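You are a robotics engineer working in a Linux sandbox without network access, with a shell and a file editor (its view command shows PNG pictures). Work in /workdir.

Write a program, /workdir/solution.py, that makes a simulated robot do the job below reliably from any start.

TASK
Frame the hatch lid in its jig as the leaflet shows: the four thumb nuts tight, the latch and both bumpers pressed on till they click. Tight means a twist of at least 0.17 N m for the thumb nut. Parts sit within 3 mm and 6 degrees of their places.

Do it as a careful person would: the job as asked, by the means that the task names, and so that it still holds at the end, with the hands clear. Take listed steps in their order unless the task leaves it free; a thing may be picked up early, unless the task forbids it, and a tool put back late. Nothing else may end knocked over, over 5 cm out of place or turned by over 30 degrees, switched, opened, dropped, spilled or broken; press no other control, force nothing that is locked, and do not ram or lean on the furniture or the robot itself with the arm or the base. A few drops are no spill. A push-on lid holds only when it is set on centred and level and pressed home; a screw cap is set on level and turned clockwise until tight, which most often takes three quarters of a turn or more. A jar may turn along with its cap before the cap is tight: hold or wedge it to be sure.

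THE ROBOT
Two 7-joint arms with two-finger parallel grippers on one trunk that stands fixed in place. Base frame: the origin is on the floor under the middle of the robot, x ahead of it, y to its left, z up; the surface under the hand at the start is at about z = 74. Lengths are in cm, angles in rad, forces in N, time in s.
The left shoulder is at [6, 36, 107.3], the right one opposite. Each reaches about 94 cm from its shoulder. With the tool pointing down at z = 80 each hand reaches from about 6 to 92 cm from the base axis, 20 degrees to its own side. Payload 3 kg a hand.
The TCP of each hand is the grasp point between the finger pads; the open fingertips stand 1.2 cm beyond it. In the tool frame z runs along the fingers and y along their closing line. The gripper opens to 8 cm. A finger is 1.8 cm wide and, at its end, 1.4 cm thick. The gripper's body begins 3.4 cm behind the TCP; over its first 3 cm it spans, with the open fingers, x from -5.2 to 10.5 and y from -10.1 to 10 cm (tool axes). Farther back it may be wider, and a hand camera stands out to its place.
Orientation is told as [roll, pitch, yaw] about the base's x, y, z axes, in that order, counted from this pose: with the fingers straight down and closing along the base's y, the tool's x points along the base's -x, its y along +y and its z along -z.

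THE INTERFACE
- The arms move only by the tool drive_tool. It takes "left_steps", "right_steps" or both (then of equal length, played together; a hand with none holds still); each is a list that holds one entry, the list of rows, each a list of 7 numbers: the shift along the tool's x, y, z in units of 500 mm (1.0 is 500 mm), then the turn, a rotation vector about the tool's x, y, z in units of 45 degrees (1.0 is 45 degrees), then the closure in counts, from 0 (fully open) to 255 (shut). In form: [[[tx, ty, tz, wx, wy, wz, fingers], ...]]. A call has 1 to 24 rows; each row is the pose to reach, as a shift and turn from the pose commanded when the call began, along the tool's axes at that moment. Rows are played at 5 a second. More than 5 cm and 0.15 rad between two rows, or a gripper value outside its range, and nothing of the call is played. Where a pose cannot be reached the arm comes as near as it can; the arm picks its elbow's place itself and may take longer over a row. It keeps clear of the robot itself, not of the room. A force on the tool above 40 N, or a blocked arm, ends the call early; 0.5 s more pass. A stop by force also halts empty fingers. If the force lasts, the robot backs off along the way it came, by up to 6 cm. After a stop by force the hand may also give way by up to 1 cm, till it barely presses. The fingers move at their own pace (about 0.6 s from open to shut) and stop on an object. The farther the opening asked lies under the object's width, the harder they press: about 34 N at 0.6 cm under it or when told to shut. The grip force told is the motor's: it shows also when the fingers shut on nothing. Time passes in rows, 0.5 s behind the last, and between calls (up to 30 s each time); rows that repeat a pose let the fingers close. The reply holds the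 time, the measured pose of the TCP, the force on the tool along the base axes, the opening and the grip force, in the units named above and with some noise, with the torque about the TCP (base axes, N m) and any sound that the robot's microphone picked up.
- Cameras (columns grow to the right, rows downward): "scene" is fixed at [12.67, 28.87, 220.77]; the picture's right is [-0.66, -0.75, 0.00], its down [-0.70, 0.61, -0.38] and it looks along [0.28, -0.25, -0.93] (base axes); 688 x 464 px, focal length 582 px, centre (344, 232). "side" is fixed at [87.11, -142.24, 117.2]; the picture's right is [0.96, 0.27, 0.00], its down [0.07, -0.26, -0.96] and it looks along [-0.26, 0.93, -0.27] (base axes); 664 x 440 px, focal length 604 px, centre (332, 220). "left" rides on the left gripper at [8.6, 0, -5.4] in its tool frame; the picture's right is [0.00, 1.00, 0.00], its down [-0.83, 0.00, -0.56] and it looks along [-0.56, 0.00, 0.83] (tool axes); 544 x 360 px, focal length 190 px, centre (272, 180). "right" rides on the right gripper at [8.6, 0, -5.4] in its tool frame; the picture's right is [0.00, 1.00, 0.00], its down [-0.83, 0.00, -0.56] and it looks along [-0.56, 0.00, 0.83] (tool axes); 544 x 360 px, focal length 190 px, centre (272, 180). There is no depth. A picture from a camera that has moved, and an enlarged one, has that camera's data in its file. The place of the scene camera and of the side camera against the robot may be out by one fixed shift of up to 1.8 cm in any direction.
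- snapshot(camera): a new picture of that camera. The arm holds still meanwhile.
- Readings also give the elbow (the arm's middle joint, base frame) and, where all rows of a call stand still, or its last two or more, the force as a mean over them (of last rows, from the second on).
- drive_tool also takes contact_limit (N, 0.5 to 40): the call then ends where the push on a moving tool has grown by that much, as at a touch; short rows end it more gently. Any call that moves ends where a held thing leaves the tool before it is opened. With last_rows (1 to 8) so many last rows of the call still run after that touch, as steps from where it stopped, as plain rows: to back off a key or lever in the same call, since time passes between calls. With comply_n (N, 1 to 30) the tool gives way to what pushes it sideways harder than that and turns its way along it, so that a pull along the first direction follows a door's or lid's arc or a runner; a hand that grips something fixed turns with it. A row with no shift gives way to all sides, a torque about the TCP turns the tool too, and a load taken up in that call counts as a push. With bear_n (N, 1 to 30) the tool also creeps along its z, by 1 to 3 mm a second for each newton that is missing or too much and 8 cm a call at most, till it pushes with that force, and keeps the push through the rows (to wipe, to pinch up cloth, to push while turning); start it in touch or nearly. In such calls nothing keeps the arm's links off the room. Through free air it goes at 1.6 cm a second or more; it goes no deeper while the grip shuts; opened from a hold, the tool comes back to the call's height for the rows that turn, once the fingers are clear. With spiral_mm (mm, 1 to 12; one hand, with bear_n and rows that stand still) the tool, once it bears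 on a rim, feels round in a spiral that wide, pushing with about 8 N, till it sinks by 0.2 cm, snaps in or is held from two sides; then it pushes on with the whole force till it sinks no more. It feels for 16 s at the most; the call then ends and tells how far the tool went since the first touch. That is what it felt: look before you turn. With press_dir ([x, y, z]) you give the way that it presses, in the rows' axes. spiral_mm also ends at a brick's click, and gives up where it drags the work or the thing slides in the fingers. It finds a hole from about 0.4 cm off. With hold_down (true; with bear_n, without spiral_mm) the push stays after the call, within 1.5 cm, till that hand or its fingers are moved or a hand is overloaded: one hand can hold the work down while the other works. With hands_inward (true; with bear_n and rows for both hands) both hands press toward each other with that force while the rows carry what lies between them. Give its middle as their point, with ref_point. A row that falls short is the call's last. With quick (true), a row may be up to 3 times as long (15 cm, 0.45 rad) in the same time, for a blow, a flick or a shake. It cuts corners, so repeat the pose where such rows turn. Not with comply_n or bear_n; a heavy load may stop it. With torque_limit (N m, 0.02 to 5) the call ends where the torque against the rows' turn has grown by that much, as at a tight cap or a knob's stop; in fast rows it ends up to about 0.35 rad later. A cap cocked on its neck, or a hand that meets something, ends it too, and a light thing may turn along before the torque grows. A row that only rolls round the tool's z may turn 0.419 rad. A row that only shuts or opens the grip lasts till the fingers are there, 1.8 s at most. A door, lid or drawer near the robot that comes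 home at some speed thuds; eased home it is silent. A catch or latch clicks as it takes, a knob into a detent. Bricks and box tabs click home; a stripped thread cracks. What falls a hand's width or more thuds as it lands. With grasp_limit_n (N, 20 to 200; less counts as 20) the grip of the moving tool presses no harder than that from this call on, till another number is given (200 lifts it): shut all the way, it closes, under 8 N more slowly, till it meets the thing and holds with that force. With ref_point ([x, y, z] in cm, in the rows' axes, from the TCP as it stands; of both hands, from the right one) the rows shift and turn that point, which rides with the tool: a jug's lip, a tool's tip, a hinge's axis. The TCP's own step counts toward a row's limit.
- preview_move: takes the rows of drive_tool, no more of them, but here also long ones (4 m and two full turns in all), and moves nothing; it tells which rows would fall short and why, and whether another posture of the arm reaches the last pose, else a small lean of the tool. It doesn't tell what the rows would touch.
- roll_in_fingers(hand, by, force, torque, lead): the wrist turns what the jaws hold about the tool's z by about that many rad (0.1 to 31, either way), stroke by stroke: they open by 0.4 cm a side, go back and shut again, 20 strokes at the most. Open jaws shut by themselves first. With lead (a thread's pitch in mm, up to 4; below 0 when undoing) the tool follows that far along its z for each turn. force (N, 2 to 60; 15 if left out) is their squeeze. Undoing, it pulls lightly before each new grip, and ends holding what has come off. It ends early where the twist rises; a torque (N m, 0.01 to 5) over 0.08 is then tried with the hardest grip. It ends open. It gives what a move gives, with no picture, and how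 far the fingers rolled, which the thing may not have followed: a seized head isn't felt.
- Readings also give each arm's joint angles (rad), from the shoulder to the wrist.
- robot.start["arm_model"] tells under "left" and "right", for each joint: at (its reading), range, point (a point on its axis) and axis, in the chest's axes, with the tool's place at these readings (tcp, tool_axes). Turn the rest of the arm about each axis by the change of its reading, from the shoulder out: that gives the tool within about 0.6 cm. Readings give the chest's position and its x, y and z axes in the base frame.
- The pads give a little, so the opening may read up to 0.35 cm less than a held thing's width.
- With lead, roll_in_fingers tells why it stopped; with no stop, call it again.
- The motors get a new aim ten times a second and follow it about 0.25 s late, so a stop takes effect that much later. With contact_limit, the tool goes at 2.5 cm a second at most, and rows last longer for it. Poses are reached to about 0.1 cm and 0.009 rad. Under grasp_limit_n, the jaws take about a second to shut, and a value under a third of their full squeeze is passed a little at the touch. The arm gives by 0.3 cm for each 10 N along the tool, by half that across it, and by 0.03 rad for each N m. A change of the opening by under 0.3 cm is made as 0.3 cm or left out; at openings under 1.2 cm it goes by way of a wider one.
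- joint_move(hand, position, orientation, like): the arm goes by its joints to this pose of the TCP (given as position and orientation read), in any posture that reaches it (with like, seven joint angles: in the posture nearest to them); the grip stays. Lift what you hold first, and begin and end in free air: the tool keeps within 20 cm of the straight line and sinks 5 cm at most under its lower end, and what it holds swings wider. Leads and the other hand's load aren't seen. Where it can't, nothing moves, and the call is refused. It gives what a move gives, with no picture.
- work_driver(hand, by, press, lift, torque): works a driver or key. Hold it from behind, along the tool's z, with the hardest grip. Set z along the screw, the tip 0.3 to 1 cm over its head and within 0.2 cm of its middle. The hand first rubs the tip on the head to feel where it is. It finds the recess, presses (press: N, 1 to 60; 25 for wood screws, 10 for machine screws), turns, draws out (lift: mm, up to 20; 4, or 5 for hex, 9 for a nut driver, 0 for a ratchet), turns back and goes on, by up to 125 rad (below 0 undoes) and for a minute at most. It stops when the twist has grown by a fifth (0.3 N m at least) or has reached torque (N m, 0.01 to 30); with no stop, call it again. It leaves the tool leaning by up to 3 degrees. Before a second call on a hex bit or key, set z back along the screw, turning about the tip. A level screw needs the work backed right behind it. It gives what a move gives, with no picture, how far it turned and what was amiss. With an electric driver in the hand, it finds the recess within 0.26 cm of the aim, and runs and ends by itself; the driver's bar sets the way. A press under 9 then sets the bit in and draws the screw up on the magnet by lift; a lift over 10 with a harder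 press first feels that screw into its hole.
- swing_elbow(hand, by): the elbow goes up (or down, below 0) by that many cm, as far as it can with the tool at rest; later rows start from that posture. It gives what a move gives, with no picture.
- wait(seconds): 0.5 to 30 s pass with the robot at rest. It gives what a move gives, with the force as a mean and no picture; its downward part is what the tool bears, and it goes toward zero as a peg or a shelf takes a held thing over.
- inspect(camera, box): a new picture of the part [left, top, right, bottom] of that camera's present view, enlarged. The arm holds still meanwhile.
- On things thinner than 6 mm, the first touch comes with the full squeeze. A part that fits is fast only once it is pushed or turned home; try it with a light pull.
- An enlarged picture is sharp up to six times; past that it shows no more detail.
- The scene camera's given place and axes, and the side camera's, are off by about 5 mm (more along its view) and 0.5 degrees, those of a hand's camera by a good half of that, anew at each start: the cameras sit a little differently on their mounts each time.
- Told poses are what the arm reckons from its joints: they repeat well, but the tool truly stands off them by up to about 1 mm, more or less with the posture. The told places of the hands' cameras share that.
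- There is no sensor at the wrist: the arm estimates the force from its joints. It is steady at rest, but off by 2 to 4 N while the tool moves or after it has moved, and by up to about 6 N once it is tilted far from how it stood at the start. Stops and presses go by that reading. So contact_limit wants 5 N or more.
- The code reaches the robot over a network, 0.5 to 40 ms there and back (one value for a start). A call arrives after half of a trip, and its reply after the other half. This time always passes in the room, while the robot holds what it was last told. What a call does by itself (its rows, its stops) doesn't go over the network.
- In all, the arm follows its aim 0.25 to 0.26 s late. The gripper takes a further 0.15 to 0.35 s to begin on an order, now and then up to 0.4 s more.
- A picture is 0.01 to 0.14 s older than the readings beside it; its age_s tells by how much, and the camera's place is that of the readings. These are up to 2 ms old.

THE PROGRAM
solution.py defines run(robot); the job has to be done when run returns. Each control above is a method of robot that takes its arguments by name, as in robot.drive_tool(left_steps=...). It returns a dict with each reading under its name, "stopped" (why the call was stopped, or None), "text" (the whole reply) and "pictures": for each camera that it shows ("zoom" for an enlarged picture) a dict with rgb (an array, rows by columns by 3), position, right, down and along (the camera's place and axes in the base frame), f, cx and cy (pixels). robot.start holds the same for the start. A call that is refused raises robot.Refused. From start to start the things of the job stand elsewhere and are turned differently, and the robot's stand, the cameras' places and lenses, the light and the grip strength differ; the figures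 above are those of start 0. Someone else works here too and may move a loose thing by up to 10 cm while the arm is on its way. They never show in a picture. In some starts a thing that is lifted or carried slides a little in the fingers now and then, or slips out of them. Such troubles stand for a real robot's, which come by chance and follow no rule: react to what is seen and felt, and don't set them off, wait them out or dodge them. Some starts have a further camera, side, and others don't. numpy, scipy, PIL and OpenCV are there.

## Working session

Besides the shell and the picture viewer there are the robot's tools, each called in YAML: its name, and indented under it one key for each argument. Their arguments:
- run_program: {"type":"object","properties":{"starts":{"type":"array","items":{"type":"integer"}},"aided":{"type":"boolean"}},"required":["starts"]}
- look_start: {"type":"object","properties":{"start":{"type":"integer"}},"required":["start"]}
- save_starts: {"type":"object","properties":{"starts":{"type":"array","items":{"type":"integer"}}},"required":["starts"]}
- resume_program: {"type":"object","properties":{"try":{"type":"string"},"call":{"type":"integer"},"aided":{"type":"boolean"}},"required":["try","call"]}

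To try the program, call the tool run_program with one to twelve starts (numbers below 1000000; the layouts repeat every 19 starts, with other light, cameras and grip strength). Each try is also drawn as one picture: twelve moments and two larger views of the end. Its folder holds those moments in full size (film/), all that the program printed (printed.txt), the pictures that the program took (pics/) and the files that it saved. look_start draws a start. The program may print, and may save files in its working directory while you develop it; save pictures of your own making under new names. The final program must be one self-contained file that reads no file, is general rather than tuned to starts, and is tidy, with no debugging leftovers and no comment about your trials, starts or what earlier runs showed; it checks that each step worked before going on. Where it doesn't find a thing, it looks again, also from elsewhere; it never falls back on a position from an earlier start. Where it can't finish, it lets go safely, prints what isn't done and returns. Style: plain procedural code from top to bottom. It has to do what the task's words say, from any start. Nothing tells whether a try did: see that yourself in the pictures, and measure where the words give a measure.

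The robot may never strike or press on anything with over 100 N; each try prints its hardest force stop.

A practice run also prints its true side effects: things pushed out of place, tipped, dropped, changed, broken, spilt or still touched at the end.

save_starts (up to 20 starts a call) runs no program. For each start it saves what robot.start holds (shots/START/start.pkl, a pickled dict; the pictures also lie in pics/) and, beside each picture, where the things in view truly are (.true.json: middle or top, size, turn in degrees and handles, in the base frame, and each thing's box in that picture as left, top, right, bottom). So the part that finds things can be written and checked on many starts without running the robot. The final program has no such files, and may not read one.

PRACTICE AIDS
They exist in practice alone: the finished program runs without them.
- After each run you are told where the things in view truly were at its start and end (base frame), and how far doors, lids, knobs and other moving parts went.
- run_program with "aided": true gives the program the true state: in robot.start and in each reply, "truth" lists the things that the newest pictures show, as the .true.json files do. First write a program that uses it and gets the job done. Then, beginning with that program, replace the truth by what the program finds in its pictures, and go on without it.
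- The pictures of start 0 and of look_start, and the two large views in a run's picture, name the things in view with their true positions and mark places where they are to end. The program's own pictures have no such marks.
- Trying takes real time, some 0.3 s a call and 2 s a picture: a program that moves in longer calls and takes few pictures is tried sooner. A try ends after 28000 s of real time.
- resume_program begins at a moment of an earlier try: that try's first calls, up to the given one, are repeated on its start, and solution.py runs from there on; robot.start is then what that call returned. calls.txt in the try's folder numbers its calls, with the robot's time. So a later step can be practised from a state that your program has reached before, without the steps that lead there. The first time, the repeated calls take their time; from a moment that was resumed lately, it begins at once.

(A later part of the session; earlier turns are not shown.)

View /tmp/m.png

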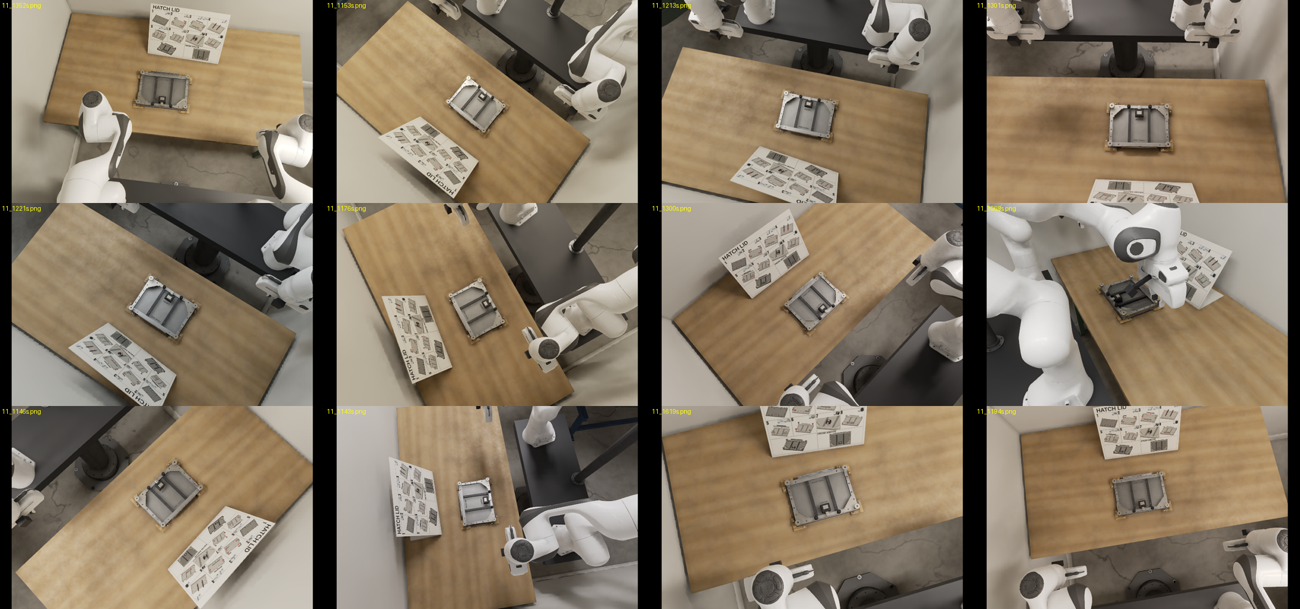

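```bash
cd /workdir && grep -E 'PRINT|plan_' runs/033_start126/log.txt | cut -c1-160 | head -70; echo; grep -E 'PRINT|plan_' runs/033_start117/log.txt | cut -c1-160 | head -50
```

```text
[88 200s] PRINT surveyed wall 62.977 {}
[107 222s] PRINT fitted: bracket
[128 249s] PRINT fitted: bracket
[150 276s] PRINT fitted: bracket
[159 290s] PRINT the bracket slipped out of the fingers
[176 352s] PRINT hunt bracket [77.4, 8.1, 77.6] -> [78.4, 10.2, 74.15, 0.21, -0.16, 2.23] 0.56
[200 388s] PRINT fitted: bracket
[208 397s] PRINT the short tube slipped out of the fingers
[225 423s] PRINT hunt short tube [74.5, 37.3, 77.2] -> [75.01, 42.67, 73.95, 0.03, 0.01, 2.17] 0.9
[225 423s] PRINT aside
[225 423s] PLAN plan_roll short tube [75.01, 42.67, 74.03, 0.0, 0.0, 2.17] left (array([76.03, 43.37, 76.35, -3.14,  0.  , -2.54]), array([77.1, 44.1, 75.9]))
[228 435s] PRINT the short tube is not where it was
[245 470s] PRINT hunt short tube [75.0, 42.7, 74.0] -> [71.08, 34.63, 73.96, 0.05, 0.01, 2.28] 0.67
[245 470s] PRINT aside
[245 470s] PLAN plan_roll short tube [71.08, 34.63, 74.03, 0.0, 0.0, 2.28] left (array([72.02, 35.44, 76.35,  3.14,  0.  ,  0.71]), array([73. , 36.3, 75.9]))
[268 518s] PRINT hunt short tube [72.2, 35.5, 74.0] -> [71.69, 35.18, 73.95, 0.04, -0.0, 2.28] 0.97
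[288 556s] PRINT fitted: short tube
[311 578s] PRINT fitted: short tube
[340 603s] PRINT fitted: long tube
[369 629s] PRINT fitted: long tube
[398 654s] PRINT fitted: rib
[428 683s] PRINT fitted: rib
[465 716s] PRINT the hinge was not seen in its seat
[482 803s] PRINT hunt hinge [74.9, 15.0, 76.1] -> [76.14, 16.31, 78.14, -3.14, 1.28, 0.0] 0.49
[498 897s] PRINT hunt hinge [74.3, 16.6, 74.0] -> [76.69, 16.13, 77.09, -0.03, 1.49, 3.1] 0.45
[513 980s] PRINT hunt hinge [82.4, 10.6, 74.0] -> [76.78, 22.67, 76.26, -0.15, 1.49, 2.99] 0.53
[513 980s] PLAN plan_righting hinge [76.78, 22.67, 76.26, -0.15, 1.49, 2.99] left [76.69, 19.67, 77.52, 3.14, -0.0, 1.57]
[516 1002s] PRINT the fingers met something at the hinge
[533 1074s] PRINT hunt hinge [76.8, 22.7, 76.3] -> [86.92, 16.27, 74.65, -0.0, 0.39, 3.02] 0.44
[549 1156s] PRINT hunt hinge [79.6, 25.4, 74.0] -> [76.36, 14.93, 77.84, 3.14, 1.15, -0.0] 0.53
[549 1156s] PLAN plan_righting hinge [76.36, 14.93, 77.84, 3.14, 1.15, -0.0] left [76.09, 11.93, 78.95, 3.14, -0.0, 1.57]
[574 1246s] PRINT hunt hinge [63.0, 44.8, 75.6] -> [61.8, 44.9, 73.94, 0.0, 0.0, -0.0] 0.72
[616 1283s] PRINT fitted: hinge
[646 1312s] PRINT fitted: gusset
[674 1334s] PRINT fitted: gusset
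[757 1701s] PRINT fitted: nut
[839 1992s] PRINT fitted: nut
[923 2287s] PRINT fitted: nut
[1009 2664s] PRINT fitted: nut
[1039 2714s] PRINT fitted: latch
[1069 2766s] PRINT fitted: bumper
[1077 2776s] PRINT the bumper slipped out of the fingers
[1098 2804s] PRINT hunt bumper [61.6, 4.3, 78.1] -> [64.64, -3.71, 74.78, -3.1, 1.47, 0.05] 0.75
[1098 2804s] PLAN plan_righting bumper [64.64, -3.71, 74.78, -3.1, 1.47, 0.05] left [63.69, -3.72, 75.53, -3.14, 0.25, -3.14]
[1126 2861s] PRINT hunt bumper [47.4, 18.0, 74.6] -> [47.11, 18.02, 74.04, -0.02, -0.0, 0.0] 0.81
[1152 2912s] PRINT fitted: bumper
[1154 2914s] PRINT the lid is framed

[91 197s] PRINT surveyed wall 62.836 {}
[112 221s] PRINT fitted: bracket
[132 242s] PRINT fitted: bracket
[150 265s] PRINT fitted: bracket
[170 290s] PRINT fitted: bracket
[178 301s] PRINT the short tube slipped out of the fingers
[196 350s] PRINT hunt short tube [63.6, 25.6, 77.2] -> [62.26, 28.09, 74.02, 0.05, -0.0, 2.4] 1.02
[196 350s] PRINT new [('long tube', [51.0, 13.0])]
[217 377s] PRINT fitted: short tube
[241 400s] PRINT fitted: short tube
[268 422s] PRINT fitted: long tube
[294 442s] PRINT fitted: long tube
[325 470s] PRINT fitted: rib
[335 479s] PRINT the rib slipped out of the fingers
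[352 531s] PRINT hunt rib [64.2, -26.0, 77.6] -> [63.25, -26.94, 75.8, 0.13, -0.24, 0.81] 0.61
[352 531s] PRINT gone [('latch', [66.0, -24.0])]
[381 578s] PRINT fitted: rib
[424 616s] PRINT the hinge was not seen in its seat
[441 704s] PRINT hunt hinge [75.0, 10.0, 76.3] -> [74.98, 10.0, 76.21, 0.0, 0.1, 0.0] 0.63
[476 750s] PRINT fitted: hinge
[505 779s] PRINT fitted: gusset
[514 789s] PRINT the gusset slipped out of the fingers
[531 822s] PRINT hunt gusset [81.2, 46.9, 76.9] -> [80.8, 50.61, 73.96, 0.0, 0.0, 2.96] 1.02
[559 862s] PRINT fitted: gusset
[644 1293s] PRINT fitted: nut
[726 1641s] PRINT fitted: nut
[808 1936s] PRINT fitted: nut
[893 2303s] PRINT fitted: nut
[909 2337s] PRINT hunt latch [67.7, -21.2, 73.9] -> [65.92, -20.66, 74.01, 0.0, -0.0, -0.05] 0.79
[935 2395s] PRINT fitted: latch
[960 2454s] PRINT fitted: bumper
[989 2504s] PRINT fitted: bumper
[991 2506s] PRINT the lid is framed
```

```bash
cd /workdir && ls runs/033_start122/film; for r in 022 029 032 033; do echo "$r: $(grep -h -E 'PRINT the hinge' runs/${r}_*/log.txt | sed 's/.*PRINT //' | sort | uniq -c | tr '\n' '|')"; done; cat src/80_handle.py
```

```text
00_0s.png
01_42s.png
02_83s.png
03_122s.png
04_171s.png
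05_239s.png
06_370s.png
07_512s.png
08_667s.png
09_794s.png
10_944s.png
11_1068s.png
022:       1 the hinge did not go on its pins|
029:       1 the hinge is not where it was|
032: 
033:       1 the hinge did not go on its pins|      4 the hinge was not seen in its seat|


# ------------------------------------------------------------------ close looks

def box_round(shape, pose, margin):
    """Points all over the top and the bottom of a box round the shape."""
    corners = np.concatenate(shape["corners"])
    (x0, y0, z0), (x1, y1, z1) = corners.min(0) - margin, corners.max(0) + margin
    return apply(pose, np.r_[grid(x0, x1, y0, y1, z0, 1), grid(x0, x1, y0, y1, z1, 1)])


def see_loose(hand, part):
    """Takes a close look at a part that lies free; gives how far it is from where it was thought to be."""
    kind = part["kind"]
    views = views_of(hand, box_round(SHAPES[kind], part["pose"], 1.0), 2.0)
    pose, share, count = fit_flat(kind, part["pose"], views, ROUGH if part.get("aside") else SHAPES, standing(part))
    if count < 30 and "merit" not in part:    # hidden from here, but known from other sides
        return 0.0
    moved = length(between(part["pose"], pose) * (1, 1, 0, 0, 0, 5))
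    if share < (0.4 if moved < 0.35 else 0.55) or count < 30:
        raise Trouble(f"the {kind} is not where it was")
    part.update(pose=pose, share=share)
    return moved


def see_held(hand):
    """Finds how the part sits in the fingers; tells whether it was made out."""
    part = state["held"][hand]
    kind, pivot = part["kind"], level(part["grip"] @ DOWN)
    shape = add_shape(new_shape(), (ROUGH if part.get("aside") else SHAPES)[kind], inverse(pivot))
    pose = tool(hand) @ part["in_hand"] @ pivot
    views = views_of(hand, box_round(shape, pose, 0.6), 2.5)
    if kind in ROUND:
        best = fit(shape, pose, views, (0.25, 0, 0, 0, 0, 0), (0.3, 0.05, 0.02, 0.005, 0.005, 0))
    else:
        best = fit(shape, pose, views, (0.25, 0, 0.25, 0, 0.05, 0), (0.3, 0.05, 0.1, 0.01, 0.03, 0.01))
    for search in ((1.0, 0, 1.0, 0, 0.2, 0), (0.3, 0, 0.3, 0.25, 0.06, 0), (0.25, 0.15, 0.25, 0, 0.05, 0.02)):
        if best[1] < 0.78:
            slid = fit(shape, pose, views, search, (0.3, 0.05, 0.2, 0.01 + search[3] / 4, 0.05, 0.01))
            slid = fit(shape, slid[0], views, (0.25, 0, 0.25, 0, 0.05, 0), (0.3, 0.05, 0.1, 0.01 + search[3] / 8, 0.03, 0.01))
            best = slid if slid[1] > best[1] + 0.08 else best
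    if best[1] > 0.5:
        part["in_hand"] = inverse(tool(hand)) @ best[0] @ inverse(pivot)
    return best[1] > 0.5


def see_lid(hand):
    """Finds the lid anew from where the hand is, with the parts that are on it; gives its pose and the views."""
    lid, shape = state["lid"], add_shape(new_shape(), LID, np.eye(4))
    for part in state["parts"]:
        if "slot" in part:
            add_shape(shape, SHAPES[part["kind"]], part["slot"])
    held = [(SHAPES[part["kind"]], tool(hand) @ part["in_hand"]) for part in state["held"].values()]
    views = views_of(hand, apply(lid, LID["points"]), 2.0)
    seen, share, count = fit(shape, lid, views, (0.3, 0.3, 0.2, 0, 0, 0), (0.2, 0.2, 0.1, 0.004, 0.004, 0.01), held)
    if share < 0.35:
        raise Trouble("the lid was not made out")
    return seen, views


def lies_at(kind, pose, seat, high=0.3):
    """Whether the part's holes are round the pins of the seat, at most so high over it."""
    off = apply(inverse(seat) @ pose, holes_of(kind)) - holes_of(kind)
    return (np.abs(off) < (0.35, 0.35, high)).all() and tilt(pose) < 0.1 + 0.1 * (kind in ROUND)


def see_seated(hand, part, seat):
    """Tells whether the part lies in its seat, a pose in the lid's frame."""
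    kind = part["kind"]
    lid, views = see_lid(hand)
    views += views_of(hand, box_round(SHAPES[kind], lid @ seat, 0.5), 1.0)
    slack = 0 if kind in ROUND else 0.15
    part["pose"], share, _ = fit(SHAPES[kind], lid @ seat, views, (slack, slack, 0.3, 0, 0, 0),
                                 (0.06, 0.06, 0.3, 0.03, 0.03, 0.01), standing(part))
    return share > 0.5 and lies_at(kind, part["pose"], lid @ seat, 0.35 if kind == "latch" else 0.25)


# ------------------------------------------------------------------ taking and laying down

def pick_up(hand, part, grip, held_grip, upright=True):
    """Takes the part, unless a close look at an upright one calls for a new plan; tells whether it did."""
    kind = part["kind"]
    choose_opening(hand, opening_for(kind, PICK_ROOM))
    travel(hand, raised(part["pose"] @ grip, 4.5))
    if upright and see_loose(hand, part) > 0.7:
        return False
    goal = part["pose"] @ grip
    move(hand, raised(goal, 2.6), pace=2.0)
    settle(hand, raised(goal, 2.6), np.zeros((1, 3)), 0.1)
    if move(hand, goal, pace=0.4, contact_limit=8)["stopped"] and tool(hand)[2, 3] > goal[2, 3] + 0.3:
        raise Trouble(f"the fingers met something at the {kind}")
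    set_fingers(hand, 0)
    if not holds(hand, kind) or upright and width(hand) > PINCHES[kind][0] + 0.35:
        raise Trouble(f"the fingers did not close on the {kind}")
    part.update(grip=held_grip, in_hand=nudge(between(tool(hand), goal) * (1, 0, 1, 0, 1, 0)) @ inverse(held_grip))
    part.pop("merit", None)
    state["held"][hand] = part
    move(hand, raised(goal, 0.8), pace=0.5)
    if upright and not see_held(hand):
        raise Trouble(f"the {kind} was not made out in the fingers")
    return True


def let_go(hand, room):
    """Opens the fingers a little, and draws them up."""
    part = state["held"].pop(hand)
    part["pose"] = tool(hand) @ part["in_hand"]
    set_fingers(hand, opening_for(part["kind"], room))
    move(hand, raised(state["aim"][hand], 4.5), pace=1.5)


def set_down(hand, goal):
    part = state["held"][hand]
    travel(hand, raised(goal @ inverse(part["in_hand"]), 3.2))
    move(hand, raised(goal @ inverse(part["in_hand"]), 0.03), pace=0.35, contact_limit=7)
    let_go(hand, PICK_ROOM)
    if not is_tipped(part):
        part["pose"] = frame(*part["pose"][:2, 3], goal[2, 3], heading(part["pose"]))


def put_aside(hand):
    """Lays the held part on a free place, or else straight down."""
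    now = tool(hand)
    move(hand, raised(now, 1.5), pace=1.0)
    if plan := plan_rest(hand, state["held"][hand]):
        set_down(hand, *plan)
    else:
        move(hand, raised(now, state["table"] + TIP - now[2, 3]), pace=0.4, contact_limit=7)
        let_go(hand, PICK_ROOM)


def push(hand, part, stroke):
    """Moves a part with the closed fingertips, which go through the poses of the stroke."""
    stroke = inverse(part["pose"]) @ stroke
    choose_opening(hand, 0)
    travel(hand, raised(part["pose"] @ stroke[0], 4))
    if not is_tipped(part) and see_loose(hand, part) > 0.7:
        return
    first, *rest = part["pose"] @ stroke
    move(hand, raised(first, 2), pace=1.0)
    settle(hand, raised(first, 2), np.zeros((1, 3)), 0.07)
    if move(hand, first, pace=0.12, contact_limit=9)["stopped"] and tool(hand)[2, 3] > first[2, 3] + 0.55:
        raise Trouble(f"the fingers met something at the {part['kind']}")
    move(hand, first, *rest, pace=0.25, contact_limit=16)
    part["pose"] = frame(*(tool(hand) - first)[:2, 3]) @ part["pose"]
    move(hand, state["aim"][hand] @ frame(z=-4.5), pace=1.5)


# ------------------------------------------------------------------ fitting and fastening

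# How far over its seat a part comes to rest on its pins before it is screwed or pressed home.
FIRST_REST = {"nut": 0.57, "latch": 0.25, "bumper": 0.2}
PITCH = 0.1     # of the studs' thread
TWIST = 0.25    # N m to which a nut is drawn up


def thread_on(hand, seat):
    """Lines the held part up over its pins and lowers it on to them; gives the tool's pose with the part home."""
    part = state["held"][hand]
    kind, holes, rest = part["kind"], holes_of(part["kind"]), FIRST_REST.get(part["kind"], 0)
    tips = [LID["pins"][np.linalg.norm(LID["pins"][:, :2] - at[:2], axis=1).argmin(), 2] for at in apply(seat, holes)]
    over = max(*tips, TUBE) - seat[2, 3]
    for attempt in range(3):
        hover = raised(state["lid"] @ seat @ inverse(part["in_hand"]), over + 0.7)
        if attempt:
            move(hand, raised(tool(hand), hover[2, 3] - tool(hand)[2, 3]), hover, pace=1.0)
        else:
            travel(hand, hover)
        if not see_held(hand):
            raise Trouble(f"the {kind} was not made out in the fingers")
        goal = level(see_lid(hand)[0] @ seat)
        home = goal @ inverse(part["in_hand"])
        if length(between(hover, home)[3:]) > 0.05:
            move(hand, raised(home, over + 0.7), pace=1.0, contact_limit=10)
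        settle(hand, raised(home, over + 0.22), apply(part["in_hand"], holes), 0.04)
        move(hand, raised(home, max(rest - 0.15, 0)), pace=0.2, contact_limit=9)
        if tool(hand)[2, 3] > home[2, 3] + rest + 0.25:
            play(hand, [state["aim"][hand]] * 3, bear_n=10, spiral_mm=2)
        if tool(hand)[2, 3] < home[2, 3] + rest + 0.25:
            if kind in ROUND or see_held(hand) and lies_at(kind, tool(hand) @ part["in_hand"], goal, rest + 0.35):
                return home
    raise Trouble(f"the {kind} did not go on its pins")


def spin(hand, angle, **options):
    """Turns the tool about its own axis, clockwise from above."""
    turns = np.linspace(0, angle / 2, int(abs(angle) / 0.8) + 2)[1:]
    for _ in range(2):
        if play(hand, [state["aim"][hand] @ frame(yaw=turn) for turn in turns], **options)["stopped"]:
            return


def wind(hand, home, height):
    """Turns the wrist back with open fingers, and then turns the nut by a long stroke; gives its angle."""
    radius, azimuth = to_polar(hand, home)[:2]
    if hand in state["held"]:
        part = state["held"].pop(hand)
        part["pose"] = tool(hand) @ part["in_hand"]
    else:
        set_fingers(hand, opening_for("nut", PICK_ROOM))
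        spin(hand, to_polar(hand, tool(hand))[3] - 2.4)
    turn = to_polar(hand, tool(hand))[3]
    move(hand, from_polar(hand, (radius, azimuth, home[2, 3] + height - 0.12, turn, 0, 0)), pace=1.0)
    set_fingers(hand, 0)
    if not holds(hand, "nut"):
        raise Trouble("the nut has come off its stud")
    spin(hand, turn + 2.4, torque_limit=0.6)
    return turn - to_polar(hand, tool(hand))[3]


def tighten(hand, home):
    """Runs the nut down its stud and draws it up; tells whether the twist was felt."""
    run, tight = 0.0, False
    for _ in range(14):
        run += wind(hand, home, max(FIRST_REST["nut"] - PITCH * run / (2 * PI), 0))
        if run > 38:
            reply = call("roll_in_fingers", hand=hand, by=3.0, lead=10 * PITCH, force=30, torque=TWIST)
            state["aim"][hand], tight = tool(hand), "twist" in str(reply["stopped"])
            if tight:
                break
    set_fingers(hand, opening_for("nut", PICK_ROOM))
    move(hand, raised(state["aim"][hand], 4.5), pace=1.5)
    return tight


def press(hand):
    """Presses straight down, and eases off again; tells whether the part has clicked."""
    down = [float(share) for share in -tool(hand)[2, :3]]
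    for force in (14, 27, 30):
        play(hand, [state["aim"][hand]] * 5, bear_n=force, press_dir=down)
        if force > 20 and "snap" in state["heard"]:
            break
    else:
        move(hand, raised(tool(hand), -0.15), pace=0.1)
    play(hand, [state["aim"][hand]] * 5, bear_n=3, press_dir=down)
    return "snap" in state["heard"]


def set_in(hand, seat):
    """Fits the held part into its seat, makes it fast, and lets go."""
    part = state["held"][hand]
    kind, part["fast"], state["heard"] = part["kind"], False, ""
    home = thread_on(hand, seat)
    if kind == "nut":
        part["fast"] = tighten(hand, home)
        return
    if kind in FIRST_REST and not press(hand):
        raise Trouble(f"the {kind} did not click")
    part["fast"] = True
    let_go(hand, DROP_ROOM)


def retighten(part, seat):
    """Draws up a nut that was left on its stud; gives the hand that did it."""
    held, maps = grips_of("nut")[1], height_maps(part)
    costs = np.array([fitting_effort(hand, "nut", state["lid"] @ seat @ held, maps) for hand in HANDS])
    hand, grip = np.unravel_index(costs.argmin(), costs.shape)
    hand = state["working"] = HANDS[hand]
    choose_opening(hand, opening_for("nut", PICK_ROOM))
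    travel(hand, raised(state["lid"] @ seat @ held[grip], 3))
    part["fast"] = tighten(hand, level(see_lid(hand)[0] @ seat) @ held[grip])
    return hand
```

```bash
cd /workdir && cat src/10_head.py src/20_build.py src/90_job.py; cat tl.sh
```

```text
"""Frames the hatch lid in its jig, in the order of the leaflet.

The hand cameras do all the seeing: edge models of the parts and of the lid are
fitted to their pictures, on the table, in the fingers and in place.
Lengths are in cm, angles in rad, forces in N. A pose is a 4 x 4 matrix.
"""
import itertools

import cv2
import numpy as np
from scipy import ndimage
from scipy.optimize import least_squares
from scipy.spatial import ConvexHull
from scipy.spatial.transform import Rotation

PI = np.pi


# ------------------------------------------------------------------ poses

def frame(x=0.0, y=0.0, z=0.0, yaw=0.0):
    c, s = np.cos(yaw), np.sin(yaw)
    return np.array([[c, -s, 0, x], [s, c, 0, y], [0, 0, 1, z], [0, 0, 0, 1.0]])


def nudge(step):
    """The pose that shifts by step[:3] and turns by the rotation vector step[3:]."""
    pose = np.eye(4)
    pose[:3, :3] = Rotation.from_rotvec(np.array(step[3:6], float)).as_matrix()
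    pose[:3, 3] = step[:3]
    return pose


def inverse(pose):
    out = np.eye(4)
    out[:3, :3] = pose[:3, :3].T
    out[:3, 3] = -pose[:3, :3].T @ pose[:3, 3]
    return out


def between(a, b):
    """The shift and the turn that lead from pose a to pose b, in a's axes."""
    step = inverse(a) @ b
    return np.r_[step[:3, 3], Rotation.from_matrix(step[:3, :3]).as_rotvec()]


def apply(pose, points):
    return np.asarray(points, float) @ pose[:3, :3].T + pose[:3, 3]


def heading(pose):
    return np.arctan2(pose[1, 0], pose[0, 0])


def level(pose):
    return frame(*pose[:3, 3], heading(pose))


def tilt(pose):
    return float(np.arccos(np.clip(pose[2, 2], -1, 1)))


def wrap(angle):
    return (angle + PI) % (2 * PI) - PI


def length(vector):
    return float(np.linalg.norm(vector))


# ------------------------------------------------------------------ edge models

def new_shape():
    """Edge points with their directions, round posts, and the convex solids that hide them."""
    return dict(points=np.zeros((0, 3)), along=np.zeros((0, 3)), posts=[], solids=[], corners=[])


def add_line(shape, a, b, step=0.25):
    a, b = np.array(a, float), np.array(b, float)
    count = max(2, int(length(b - a) / step))
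    share = (np.arange(count) + 1.0)[:, None] / (count + 1)
    shape["points"] = np.r_[shape["points"], a + share * (b - a)]
    shape["along"] = np.r_[shape["along"], np.tile((b - a) / length(b - a), (count, 1))]


def add_outline(shape, outline, z, step=0.25):
    for a, b in zip(outline, outline[1:] + outline[:1]):
        add_line(shape, (*a, z), (*b, z), step)


def add_ring(shape, x, y, z, radius, count=20):
    turn = (np.arange(count) + 0.5) * 2 * PI / count
    c, s, zero = np.cos(turn), np.sin(turn), np.zeros(count)
    shape["points"] = np.r_[shape["points"], np.c_[x + radius * c, y + radius * s, zero + z]]
    shape["along"] = np.r_[shape["along"], np.c_[-s, c, zero]]


def add_solid(shape, corners):
    corners = np.array(corners, float)
    planes = ConvexHull(corners).equations
    shape["solids"].append(planes[np.unique(planes.round(4) + 0.0, axis=0, return_index=True)[1]])
    shape["corners"].append(corners)


def add_prism(shape, outline, z0, z1):
    add_solid(shape, [(x, y, z) for x, y in outline for z in (z0, z1)])


def add_post(shape, x, y, z0, z1, r0, r1):
    turn = np.arange(12) * PI / 6
    add_solid(shape, [(x + r * np.cos(t), y + r * np.sin(t), z) for t in turn for z, r in ((z0, r0), (z1, r1))])
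    shape["posts"].append((x, y, z0, z1, r0, r1))


def add_shape(shape, other, pose):
    """Adds another shape that stands upright at pose."""
    shape["points"] = np.r_[shape["points"], apply(pose, other["points"])]
    shape["along"] = np.r_[shape["along"], other["along"] @ pose[:3, :3].T]
    shape["solids"] += [planes @ inverse(pose) for planes in other["solids"]]
    shape["corners"] += [apply(pose, corners) for corners in other["corners"]]
    for x, y, z0, z1, r0, r1 in other["posts"]:
        x, y, z = apply(pose, (x, y, 0))
        shape["posts"].append((x, y, z + z0, z + z1, r0, r1))
    return shape


def rectangle(x0, x1, y0, y1):
    return [(x0, y0), (x1, y0), (x1, y1), (x0, y1)]



# ------------------------------------------------------------------ the job

# The leaflet's steps: a kind and its slots, as poses in the lid's frame.
CORNERS = [(-8.9, -12.9, 0), (8.9, -12.9, PI / 2), (8.9, 12.9, PI), (-8.9, 12.9, -PI / 2)]
STEPS = [("bracket", [frame(x, y, 0, yaw) for x, y, yaw in CORNERS]),
         ("short tube", [frame(0, y) for y in (-12.9, 12.9)]),
         ("long tube", [frame(x, 0, 0, PI / 2) for x in (-8.9, 8.9)]),
         ("rib", [frame(0, y) for y in (-4.5, 4.5)]),
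         ("hinge", [frame(8.9, 0, TUBE)]),
         ("gusset", [frame(x, y, TUBE, yaw) for x, y, yaw in CORNERS if x < 0]),
         ("nut", [frame(x, y, TUBE + PLATE) for x, y, _ in CORNERS]),
         ("latch", [frame(-5.8, 0)]),
         ("bumper", [frame(-8.9, y, TUBE) for y in (-5, 5)])]


def open_slots(slots):
    return [slot for slot in slots if not any(part.get("slot") is slot for part in state["parts"])]


def slot_under(part, slots, high):
    """The slot on whose pins the part sits, at most so high over its seat; None if there is none."""
    for slot in slots:
        if any(lies_at(part["kind"], part["pose"], state["lid"] @ seat, high) for seat in alike(part["kind"], slot)):
            return slot
    return None


def tick_off(part, slot):
    part.update(pose=state["lid"] @ slot, slot=slot)
    state["setbacks"] = 0
    print(f"fitted: {part['kind']}")


def check_fitted(hand, part, seat, slot):
    if not see_seated(hand, part, seat):
        raise Trouble(f"the {part['kind']} was not seen in its seat")
    if not part["fast"]:
        raise Trouble(f"the {part['kind']} is not tight")
    tick_off(part, slot)


def find_again(part, slots):
    """Looks for a part whose place is in doubt; it may turn out to be fitted."""
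    if hunt(part):
        part["astray"], slot = False, slot_under(part, slots, 0.3)
        if slot is not None and part.get("fast", False) | (part["kind"] not in FIRST_REST):
            tick_off(part, slot)
    else:
        state["lost_at"][part["kind"]] = part["pose"][:3, 3]


def begin_on(hand, part):
    """From here on the part's place is in doubt, until the work on it has gone well."""
    state["working"], part["astray"] = hand, True
    state["setbacks"] += 0.3


def advance(kind, slots):
    """Does the next thing that brings a part of the kind toward one of the slots."""
    if len(loose(kind)) < (len(slots) if kind in state["lost_at"] else 1):
        state["setbacks"] += 2
        return search(kind)
    unsettled = [part for part in loose(kind) if part.get("astray") or part.get("aside")
                 or tilt(part["pose"]) > 0.05 or part["pose"][2, 3] > state["table"] + 0.3]
    parts = unsettled[:1] or loose(kind)
    part = max(parts, key=lambda part: part["share"])
    if part.get("astray"):
        return find_again(part, slots)
    if kind == "nut" and (slot := slot_under(part, slots, 0.9)) is not None:
        begin_on(None, part)
        return check_fitted(retighten(part, slot), part, slot, slot)
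    if plan := plan_roll(part):
        begin_on(plan[0], part)
        return push(plan[0], part, plan[1])
    if is_tipped(part):
        if plan := plan_righting(part):
            hand, part["pose"], grip = plan
            begin_on(hand, part)
            pick_up(hand, part, grip, grip, upright=False)
            return put_aside(hand)
    elif plan := plan_carry(parts, slots):
        part, hand, grip, held_grip, goal, slot = plan
        begin_on(hand, part)
        if not pick_up(hand, part, grip, held_grip):
            part["astray"] = False
        elif part.get("aside"):
            put_aside(hand)
        elif slot is None:
            set_down(hand, goal)
            part["astray"] = False
        else:
            set_in(hand, inverse(state["lid"]) @ goal)
            check_fitted(hand, part, inverse(state["lid"]) @ goal, slot)
        return
    plan = plan_drag(part)
    begin_on(plan and plan[0], part)
    if not plan:
        raise Trouble(f"no way was found to get at the {kind}")
    push(plan[0], part, plan[1])


def free_hand():
    """After trouble: the working hand lays down what it holds, opens a little and rises."""
    hand = state["working"]
    if hand in state["held"]:
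        put_aside(hand)
    elif hand:
        set_fingers(hand, width(hand) + 0.8)
        move(hand, raised(state["aim"][hand], 4), pace=1.5)
    state["working"] = None


def do_step(kind, slots):
    """Fills the slots with parts of the kind, and tries again after trouble."""
    while open_slots(slots):
        if state["setbacks"] > 12:
            raise Trouble(f"the {kind} took too many tries")
        try:
            free_hand()
            advance(kind, open_slots(slots))
            state["working"] = None
        except (Trouble, state["robot"].Refused) as trouble:
            print(trouble)
            state["setbacks"] += 0.2 if isinstance(trouble, Slip) else 1


def finish():
    """Lets go, takes the hands clear, and tells what isn't done."""
    for _ in range(3):
        try:
            free_hand()
            for hand in HANDS:
                park(hand)
            break
        except (Trouble, state["robot"].Refused) as trouble:
            print(trouble)
    left = [f"{len(open_slots(slots))} x {kind}" for kind, slots in STEPS if open_slots(slots)]
    print("not fitted: " + ", ".join(left) if left else "the lid is framed")


def insist(action, *arguments):
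    """Does something, and does it again if it runs into trouble."""
    for _ in range(2):
        try:
            return action(*arguments)
        except (Trouble, state["robot"].Refused) as trouble:
            print(trouble)
    return action(*arguments)


def run(robot):
    begin(robot)
    try:
        insist(locate_lid)
        for hand in HANDS:
            insist(calibrate, hand)
            insist(survey, hand)
        for kind, slots in STEPS:
            do_step(kind, slots)
    except (Trouble, robot.Refused) as trouble:
        print(f"stopped: {trouble}")
    finish()
#!/bin/bash
# usage: tl.sh RUN [maxchars] [from call] : compact timeline
grep -E "PRINT|PLAN" runs/$1/log.txt | awk -v n=${3:-0} '{k=substr($1,2)+0; if (k>=n) print}' | sed 's/PRINT //; s/ [0-9]*s\]/]/; s/hunt \([a-z ]*\)\[[^]]*\] ->/H/; s/PLAN plan_\([a-z]*\).*\(left\|right\).*/P:\1/; s/PLAN plan_\([a-z]*\).*None.*/P:no \1/; s/PLAN .* grip /C/' | grep -v surveyed | cut -c1-80 | tr '\n' '|' | cut -c1-${2:-1500}; echo
```

```bash
cd /workdir && tail -5 runs/033_start122/log.txt | cut -c1-220; tail -3 runs/033_start122/calls.txt | cut -c1-200; ls runs/033_start122 | grep -v '^f[0-9]' | head -20; for s in 113 117 118 126 115; do echo == $s; n=$(grep -n -E 'PRINT the hinge' runs/033_start$s/log.txt | head -1 | cut -d: -f1); sed -n "$((n-22)),${n}p" runs/033_start$s/log.txt | cut -c1-190; done | head -130
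```

```text
[876 2178s] fit f0876_211_see_lid d [0.133, -0.099, 0.023, -0.002, 0.001, 0.001] q 0.67 1992 4
[877 2179s] fit f0877_212_see_seated d [-0.013, 0.003, 0.092, -0.003, 0.009, -0.0] q 0.8 164 5
[877 2179s] PRINT fitted: bumper
[879 2181s] CALL joint_move {'hand': 'right', 'position': [38, -37, 101.8995644051565], 'orientation': [0, 0, 0], 'like': [0, -0.5625, 0, 2.6, 0, 0.8, 0]} None {} t 1067.8 [37.97, -36.97, 101.96] F [0.0, 0.6, 0.6] w 2.38
[879 2181s] PRINT the lid is framed
877 1062.6 s inspect
878 1066.1 s drive_tool
879 1067.8 s joint_move
calls.txt
film
film.png
log.txt
pics
printed.txt
solution.py
state0093.pkl
state0116.pkl
state0137.pkl
state0169.pkl
state0200.pkl
state0223.pkl
state0246.pkl
state0280.pkl
state0306.pkl
state0338.pkl
state0367.pkl
state0408.pkl
state0435.pkl
== 113
[348 470s] fit f0348_245_see_held d [-0.077, -0.013, 0.018, -0.001, -0.003, 0.007] q 0.96 97 2
[352 478s] fit f0352_246_see_held d [0.025, -0.012, 0.021, -0.0, -0.003, -0.002] q 0.93 96 2
[356 480s] fit f0356_247_see_lid d [-0.002, -0.025, -0.003, -0.001, 0.002, 0.003] q 0.75 1442 4
[362 484s]  settle 0.064 6
[363 487s]  move thread_on r err [-0.051, -0.009, -0.078, 0.003, 0.001, -0.006] F [-0.2, 1.4, 2.1] w 1.18 
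[365 488s] fit f0365_248_see_held d [-0.025, 0.021, 0.021, 0.001, 0.001, -0.005] q 0.81 95 2
[371 492s] fit f0371_249_see_lid d [-0.001, -0.02, 0.002, -0.001, -0.0, 0.002] q 0.7 1842 4
[372 493s] fit f0372_250_see_seated d [0.041, 0.048, 0.02, 0.009, -0.002, 0.002] q 0.84 408 5
[372 493s] PRINT fitted: rib
[372 493s] PLAN hinge right [43.1, -6.6, 0.1] grip [1.05, 0.0, 2.2, -3.14, 0.0, -1.57] to [69.9, -0.0, 0.0] True
[375 496s] fit f0375_251_see_loose d [0.015, -0.13, 0.013, -0.0, 0.0, 0.003] q 0.74 242 2
[375 496s] fit f0375_252_see_loose d [-0.049, 0.13, 0.003, 0.0, 0.0, 0.0] q 0.48 220 2
[385 501s] fit f0385_253_see_held d [-0.053, -0.002, 0.059, -0.004, 0.003, 0.002] q 0.84 140 6
[392 506s] fit f0392_254_see_held d [-0.014, -0.019, -0.018, 0.005, -0.004, -0.0] q 0.8 158 6
[394 507s] fit f0394_255_see_lid d [0.016, 0.001, 0.012, 0.001, -0.001, 0.005] q 0.77 915 2
[395 508s]  settle 0.034 1
[396 511s] CALL drive_tool {'contact_limit': 9} row 6 (right hand): CONTACT {} t 385.0 [70.98, 0.0, 79.47] F [0.0, 0.6, 0.6] w 0.15
[396 511s]  move thread_on r err [0.029, -0.021, -1.142, 0.001, 0.001, -0.002] F [0.0, 0.6, 0.6] w 0.15 STOP
[397 544s] CALL drive_tool {'bear_n': 10, 'spiral_mm': 2} row 3 (right hand): it sank and bears again, or is held from two sides {'the right tool went since the first touch': [-0.25, -0.29, 
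[403 546s] fit f0403_256_see_held d [-0.001, 0.028, 0.132, -0.009, -0.004, -0.004] q 0.81 148 6
[407 553s] fit f0407_257_see_lid d [0.03, -0.081, 0.029, -0.004, 0.004, 0.008] q 0.58 1664 2
[408 553s] fit f0408_258_see_seated d [-0.134, -0.025, 0.474, -0.025, 0.008, -0.001] q 0.56 503 3
[408 553s] PRINT the hinge was not seen in its seat
== 117
[355 547s] fit f0355_469_see_loose d [0.024, 0.001, 0.062, -0.0, -0.0, 0.001] q 0.86 187 2
[361 551s] fit f0361_470_see_held d [-0.017, -0.041, 0.202, -0.0, -0.002, 0.003] q 0.91 130 2
[365 560s] fit f0365_471_see_held d [0.008, -0.015, 0.021, 0.0, -0.003, -0.001] q 0.85 134 2
[369 562s] fit f0369_472_see_lid d [0.05, 0.035, 0.024, -0.004, -0.002, 0.002] q 0.79 1140 4
[371 564s]  settle 0.047 2
[372 567s]  move thread_on r err [0.01, -0.027, -0.057, -0.0, -0.0, 0.0] F [-0.6, -0.7, 2.6] w 1.2 
[374 568s] fit f0374_473_see_held d [0.004, 0.043, -0.054, 0.001, -0.004, -0.0] q 0.87 132 2
[380 577s] fit f0380_474_see_lid d [0.046, 0.021, 0.01, -0.003, -0.001, 0.001] q 0.75 1495 4
[381 578s] fit f0381_475_see_seated d [0.002, -0.014, -0.024, 0.003, -0.005, 0.001] q 0.82 460 5
[381 578s] PRINT fitted: rib
[381 578s] PLAN hinge left [48.4, 11.4, 0.2] grip [0.84, 0.0, 2.5, 2.9, 0.0, 1.57] to [74.9, 9.9, 0.0] True
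[384 583s] CALL joint_move {'hand': 'right', 'position': [38, -37, 101.94191302508125], 'orientation': [0, 0, 0], 'like': [0, -0.5625, 0, 2.6, 0, 0.8, 0]} None {} t 428.2 [37.98, -37.01, 101
[387 585s] fit f0387_476_see_loose d [-0.03, -0.043, 0.025, 0.0, 0.0, 0.0] q 0.87 193 2
[387 586s] fit f0387_477_see_loose d [-0.099, 0.044, -0.002, -0.0, -0.0, 0.014] q 0.48 172 2
[397 592s] fit f0397_478_see_held d [0.091, -0.009, 0.363, -0.005, 0.004, -0.002] q 0.92 132 6
[405 599s] fit f0405_479_see_held d [-0.053, 0.004, -0.024, -0.003, -0.011, 0.0] q 0.85 125 6
[407 600s] fit f0407_480_see_lid d [0.036, 0.055, 0.052, -0.002, -0.001, 0.001] q 0.81 904 2
[412 604s]  settle 0.053 5
[413 608s]  move thread_on l err [-0.011, 0.006, -0.047, -0.003, 0.004, 0.004] F [1.7, 0.5, 1.4] w 0.13 
[419 611s] fit f0419_481_see_held d [0.053, 0.001, -0.004, 0.003, 0.004, 0.002] q 0.88 123 6
[423 616s] fit f0423_482_see_lid d [0.06, 0.053, 0.07, -0.001, -0.0, 0.001] q 0.58 1656 2
[424 616s] fit f0424_483_see_seated d [0.022, -0.025, 0.114, 0.015, -0.005, -0.003] q 0.64 495 3
[424 616s] PRINT the hinge was not seen in its seat
== 118
[347 483s] PLAN rib right [57.6, -33.0, 1.6] grip [0.0, 0.0, 1.5, 3.14, 0.0, 3.14] to [61.0, 4.5, 0.0] True
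[351 485s] fit f0351_279_see_loose d [0.119, 0.045, -0.057, 0.0, 0.0, 0.003] q 0.95 184 2
[357 489s] fit f0357_280_see_held d [-0.117, -0.03, 0.05, -0.001, -0.0, 0.003] q 0.89 125 2
[360 495s] fit f0360_281_see_held d [-0.023, 0.039, 0.044, -0.0, -0.005, -0.001] q 0.81 126 2
[364 496s] fit f0364_282_see_lid d [0.084, 0.018, 0.023, 0.001, 0.001, 0.001] q 0.71 1300 4
[371 501s]  settle 0.067 7
[372 503s]  move thread_on r err [-0.001, 0.012, -0.038, 0.001, -0.002, 0.003] F [0.2, -0.9, 1.1] w 1.18 
[374 504s] fit f0374_283_see_held d [-0.009, -0.001, -0.03, 0.0, -0.004, 0.001] q 0.84 126 2
[380 508s] fit f0380_284_see_lid d [0.044, -0.026, -0.007, 0.002, 0.0, 0.0] q 0.68 1634 4
[381 509s] fit f0381_285_see_seated d [0.025, 0.051, -0.03, -0.001, -0.002, -0.001] q 0.83 439 5
[381 509s] PRINT fitted: rib
[381 509s] PLAN hinge right [45.2, -0.6, 0.0] grip [1.05, 0.0, 2.2, -3.14, 0.0, -1.57] to [69.9, 0.0, 0.0] True
[384 512s] fit f0384_286_see_loose d [0.03, 0.072, 0.013, -0.0, -0.0, -0.003] q 0.72 234 2
[384 512s] fit f0384_287_see_loose d [-0.018, -0.072, 0.002, 0.0, -0.0, -0.001] q 0.46 234 2
[394 517s] fit f0394_288_see_held d [-0.014, -0.011, -0.013, -0.002, 0.004, 0.005] q 0.88 130 6
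[401 523s] fit f0401_289_see_held d [-0.001, 0.001, 0.048, -0.002, -0.0, -0.001] q 0.85 130 6
[403 524s] fit f0403_290_see_lid d [0.123, -0.096, 0.042, 0.002, -0.002, -0.003] q 0.73 902 2
[411 529s]  settle 0.08 8
[412 534s]  move thread_on r err [-0.023, 0.045, -0.048, 0.003, -0.001, 0.002] F [0.3, 0.2, -0.2] w 0.14 
[418 536s] fit f0418_291_see_held d [0.034, -0.017, -0.044, 0.002, 0.0, 0.0] q 0.85 129 6
[422 540s] fit f0422_292_see_lid d [0.245, -0.116, 0.075, 0.0, 0.003, 0.001] q 0.52 1682 2
[423 541s] fit f0423_293_see_seated d [-0.154, 0.022, 0.23, 0.013, -0.016, -0.001] q 0.6 488 3
[423 541s] PRINT the hinge was not seen in its seat
== 126
[421 678s] fit f0421_924_see_held d [-0.035, 0.003, -0.028, -0.0, 0.004, 0.001] q 0.77 132 2
[421 678s] fit f0421_925_see_held d [0.001, 0.0, -0.001, -0.0, -0.0, 0.0] q 0.77 132 2
[427 683s] fit f0427_926_see_lid d [-0.031, 0.069, -0.092, -0.0, -0.002, -0.002] q 0.62 1843 4
[428 683s] fit f0428_927_see_seated d [0.043, 0.007, -0.016, 0.001, 0.0, 0.002] q 0.84 406 5
[428 683s] PRINT fitted: rib
[428 683s] PLAN hinge left [50.0, 2.4, -0.1] grip [1.05, 0.0, 2.2, 3.14, 0.0, 1.57] to [74.9, 15.0, -0.0] True
[432 687s] fit f0432_928_see_loose d [-0.009, -0.155, 0.008, 0.0, 0.0, -0.001] q 0.83 228 2
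[432 687s] fit f0432_929_see_loose d [0.017, 0.156, -0.018, -0.0, -0.0, -0.001] q 0.49 206 2
[442 694s] fit f0442_930_see_held d [-0.007, 0.007, 0.061, 0.002, -0.001, -0.001] q 0.87 158 6
[450 700s] fit f0450_931_see_held d [0.0, -0.003, 0.097, 0.001, -0.012, -0.0] q 0.76 158 6
[450 700s] fit f0450_932_see_held d [0.009, -0.012, 0.012, 0.002, -0.007, 0.0] q 0.79 160 6
[450 700s] fit f0450_933_see_held d [-0.004, -0.008, 0.024, 0.007, -0.005, 0.002] q 0.82 159 6
[450 700s] fit f0450_934_see_held d [0.005, -0.009, 0.043, 0.002, -0.008, -0.0] q 0.78 160 6
[450 700s] fit f0450_935_see_held d [-0.002, -0.014, 0.033, 0.011, -0.005, 0.002] q 0.82 158 6
[450 700s] fit f0450_936_see_held d [0.006, -0.012, 0.032, 0.002, -0.008, -0.0] q 0.79 160 6
[450 701s] fit f0450_937_see_held d [0.0, -0.007, 0.008, 0.005, -0.003, 0.002] q 0.81 158 6
[452 702s] fit f0452_938_see_lid d [-0.024, 0.087, -0.172, -0.001, 0.003, -0.001] q 0.77 945 2
[453 703s]  settle 0.026 1
[454 707s]  move thread_on l err [-0.056, 0.055, -0.23, 0.002, -0.007, 0.001] F [-1.9, 1.4, 6.2] w 0.14 
[460 710s] fit f0460_939_see_held d [0.038, 0.01, -0.091, -0.002, 0.013, -0.001] q 0.84 158 6
[464 715s] fit f0464_940_see_lid d [-0.052, 0.079, -0.213, -0.003, 0.004, 0.0] q 0.57 1693 2
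[465 716s] fit f0465_941_see_seated d [0.059, -0.078, 0.134, 0.009, -0.002, -0.005] q 0.66 486 3
[465 716s] PRINT the hinge was not seen in its seat
== 115
[400 594s]  move thread_on l err [-0.198, -0.03, 0.44, 0.0, 0.006, -0.012] F [-2.4, 1.3, 0.6] w 0.16 
[406 596s] fit f0406_141_see_held d [-0.111, -0.007, -0.042, 0.009, 0.032, 0.012] q 0.7 172 6
[406 596s] fit f0406_142_see_held d [0.091, -0.008, -0.207, -0.003, 0.037, 0.012] q 0.76 168 6
[406 597s] fit f0406_143_see_held d [-0.028, 0.004, -0.013, -0.004, -0.007, 0.001] q 0.79 170 6
[408 598s] fit f0408_144_see_lid d [0.078, -0.07, -0.033, -0.001, 0.005, 0.007] q 0.74 727 2
[414 613s]  settle 0.036 6
[415 622s] CALL drive_tool {'contact_limit': 9} row 9 (left hand): CONTACT {} t 421.2 [71.07, 5.13, 78.27] F [-0.2, 0.4, 0.0] w 0.16
[415 622s]  move thread_on l err [0.041, 0.019, -0.423, 0.001, -0.008, 0.004] F [-0.2, 0.4, 0.0] w 0.16 STOP
[416 696s] CALL drive_tool {'bear_n': 10, 'spiral_mm': 2} None {'the left tool went since the first touch': [-0.16, -0.03, -0.01]} t 438.3 [70.93, 5.08, 78.25] F [-0.8, 1.6, 7.0] w 0.16
[417 701s]  move thread_on l err [-0.002, 0.01, 0.398, 0.004, -0.001, 0.002] F [0.6, -0.8, -0.3] w 0.16 
[423 704s] fit f0423_145_see_held d [0.105, -0.001, -0.067, -0.001, 0.029, 0.004] q 0.7 156 6
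[423 704s] fit f0423_146_see_held d [0.096, 0.0, -0.046, -0.0, 0.026, 0.005] q 0.7 156 6
[423 704s] fit f0423_147_see_held d [0.004, -0.001, -0.032, -0.002, 0.002, -0.0] q 0.69 154 6
[423 704s] fit f0423_148_see_held d [0.096, -0.002, -0.119, -0.007, 0.029, 0.004] q 0.71 154 6
[423 704s] fit f0423_149_see_held d [-0.017, 0.002, -0.024, -0.004, -0.004, 0.001] q 0.7 153 6
[423 704s] fit f0423_150_see_held d [-0.02, -0.006, -0.085, -0.002, -0.007, 0.013] q 0.77 155 6
[423 704s] fit f0423_151_see_held d [-0.022, 0.0, -0.054, -0.006, -0.005, 0.001] q 0.8 156 6
[425 706s] fit f0425_152_see_lid d [0.121, -0.022, -0.012, 0.001, 0.007, 0.004] q 0.74 766 2
[430 717s]  settle 0.03 5
[431 723s] CALL drive_tool {'contact_limit': 9} row 8 (left hand): CONTACT {} t 446.3 [71.09, 5.03, 78.94] F [1.6, -1.0, 0.9] w 0.16
[431 723s]  move thread_on l err [-0.001, -0.027, -0.95, -0.006, 0.01, -0.002] F [1.6, -1.0, 0.9] w 0.16 STOP
[432 737s] CALL drive_tool {'bear_n': 10, 'spiral_mm': 2} row 3 (left hand): it sank and bears again, or is held from two sides {'the left tool went since the first touch': [-0.11, 0.13, -0.
[432 737s] PRINT the hinge did not go on its pins
```

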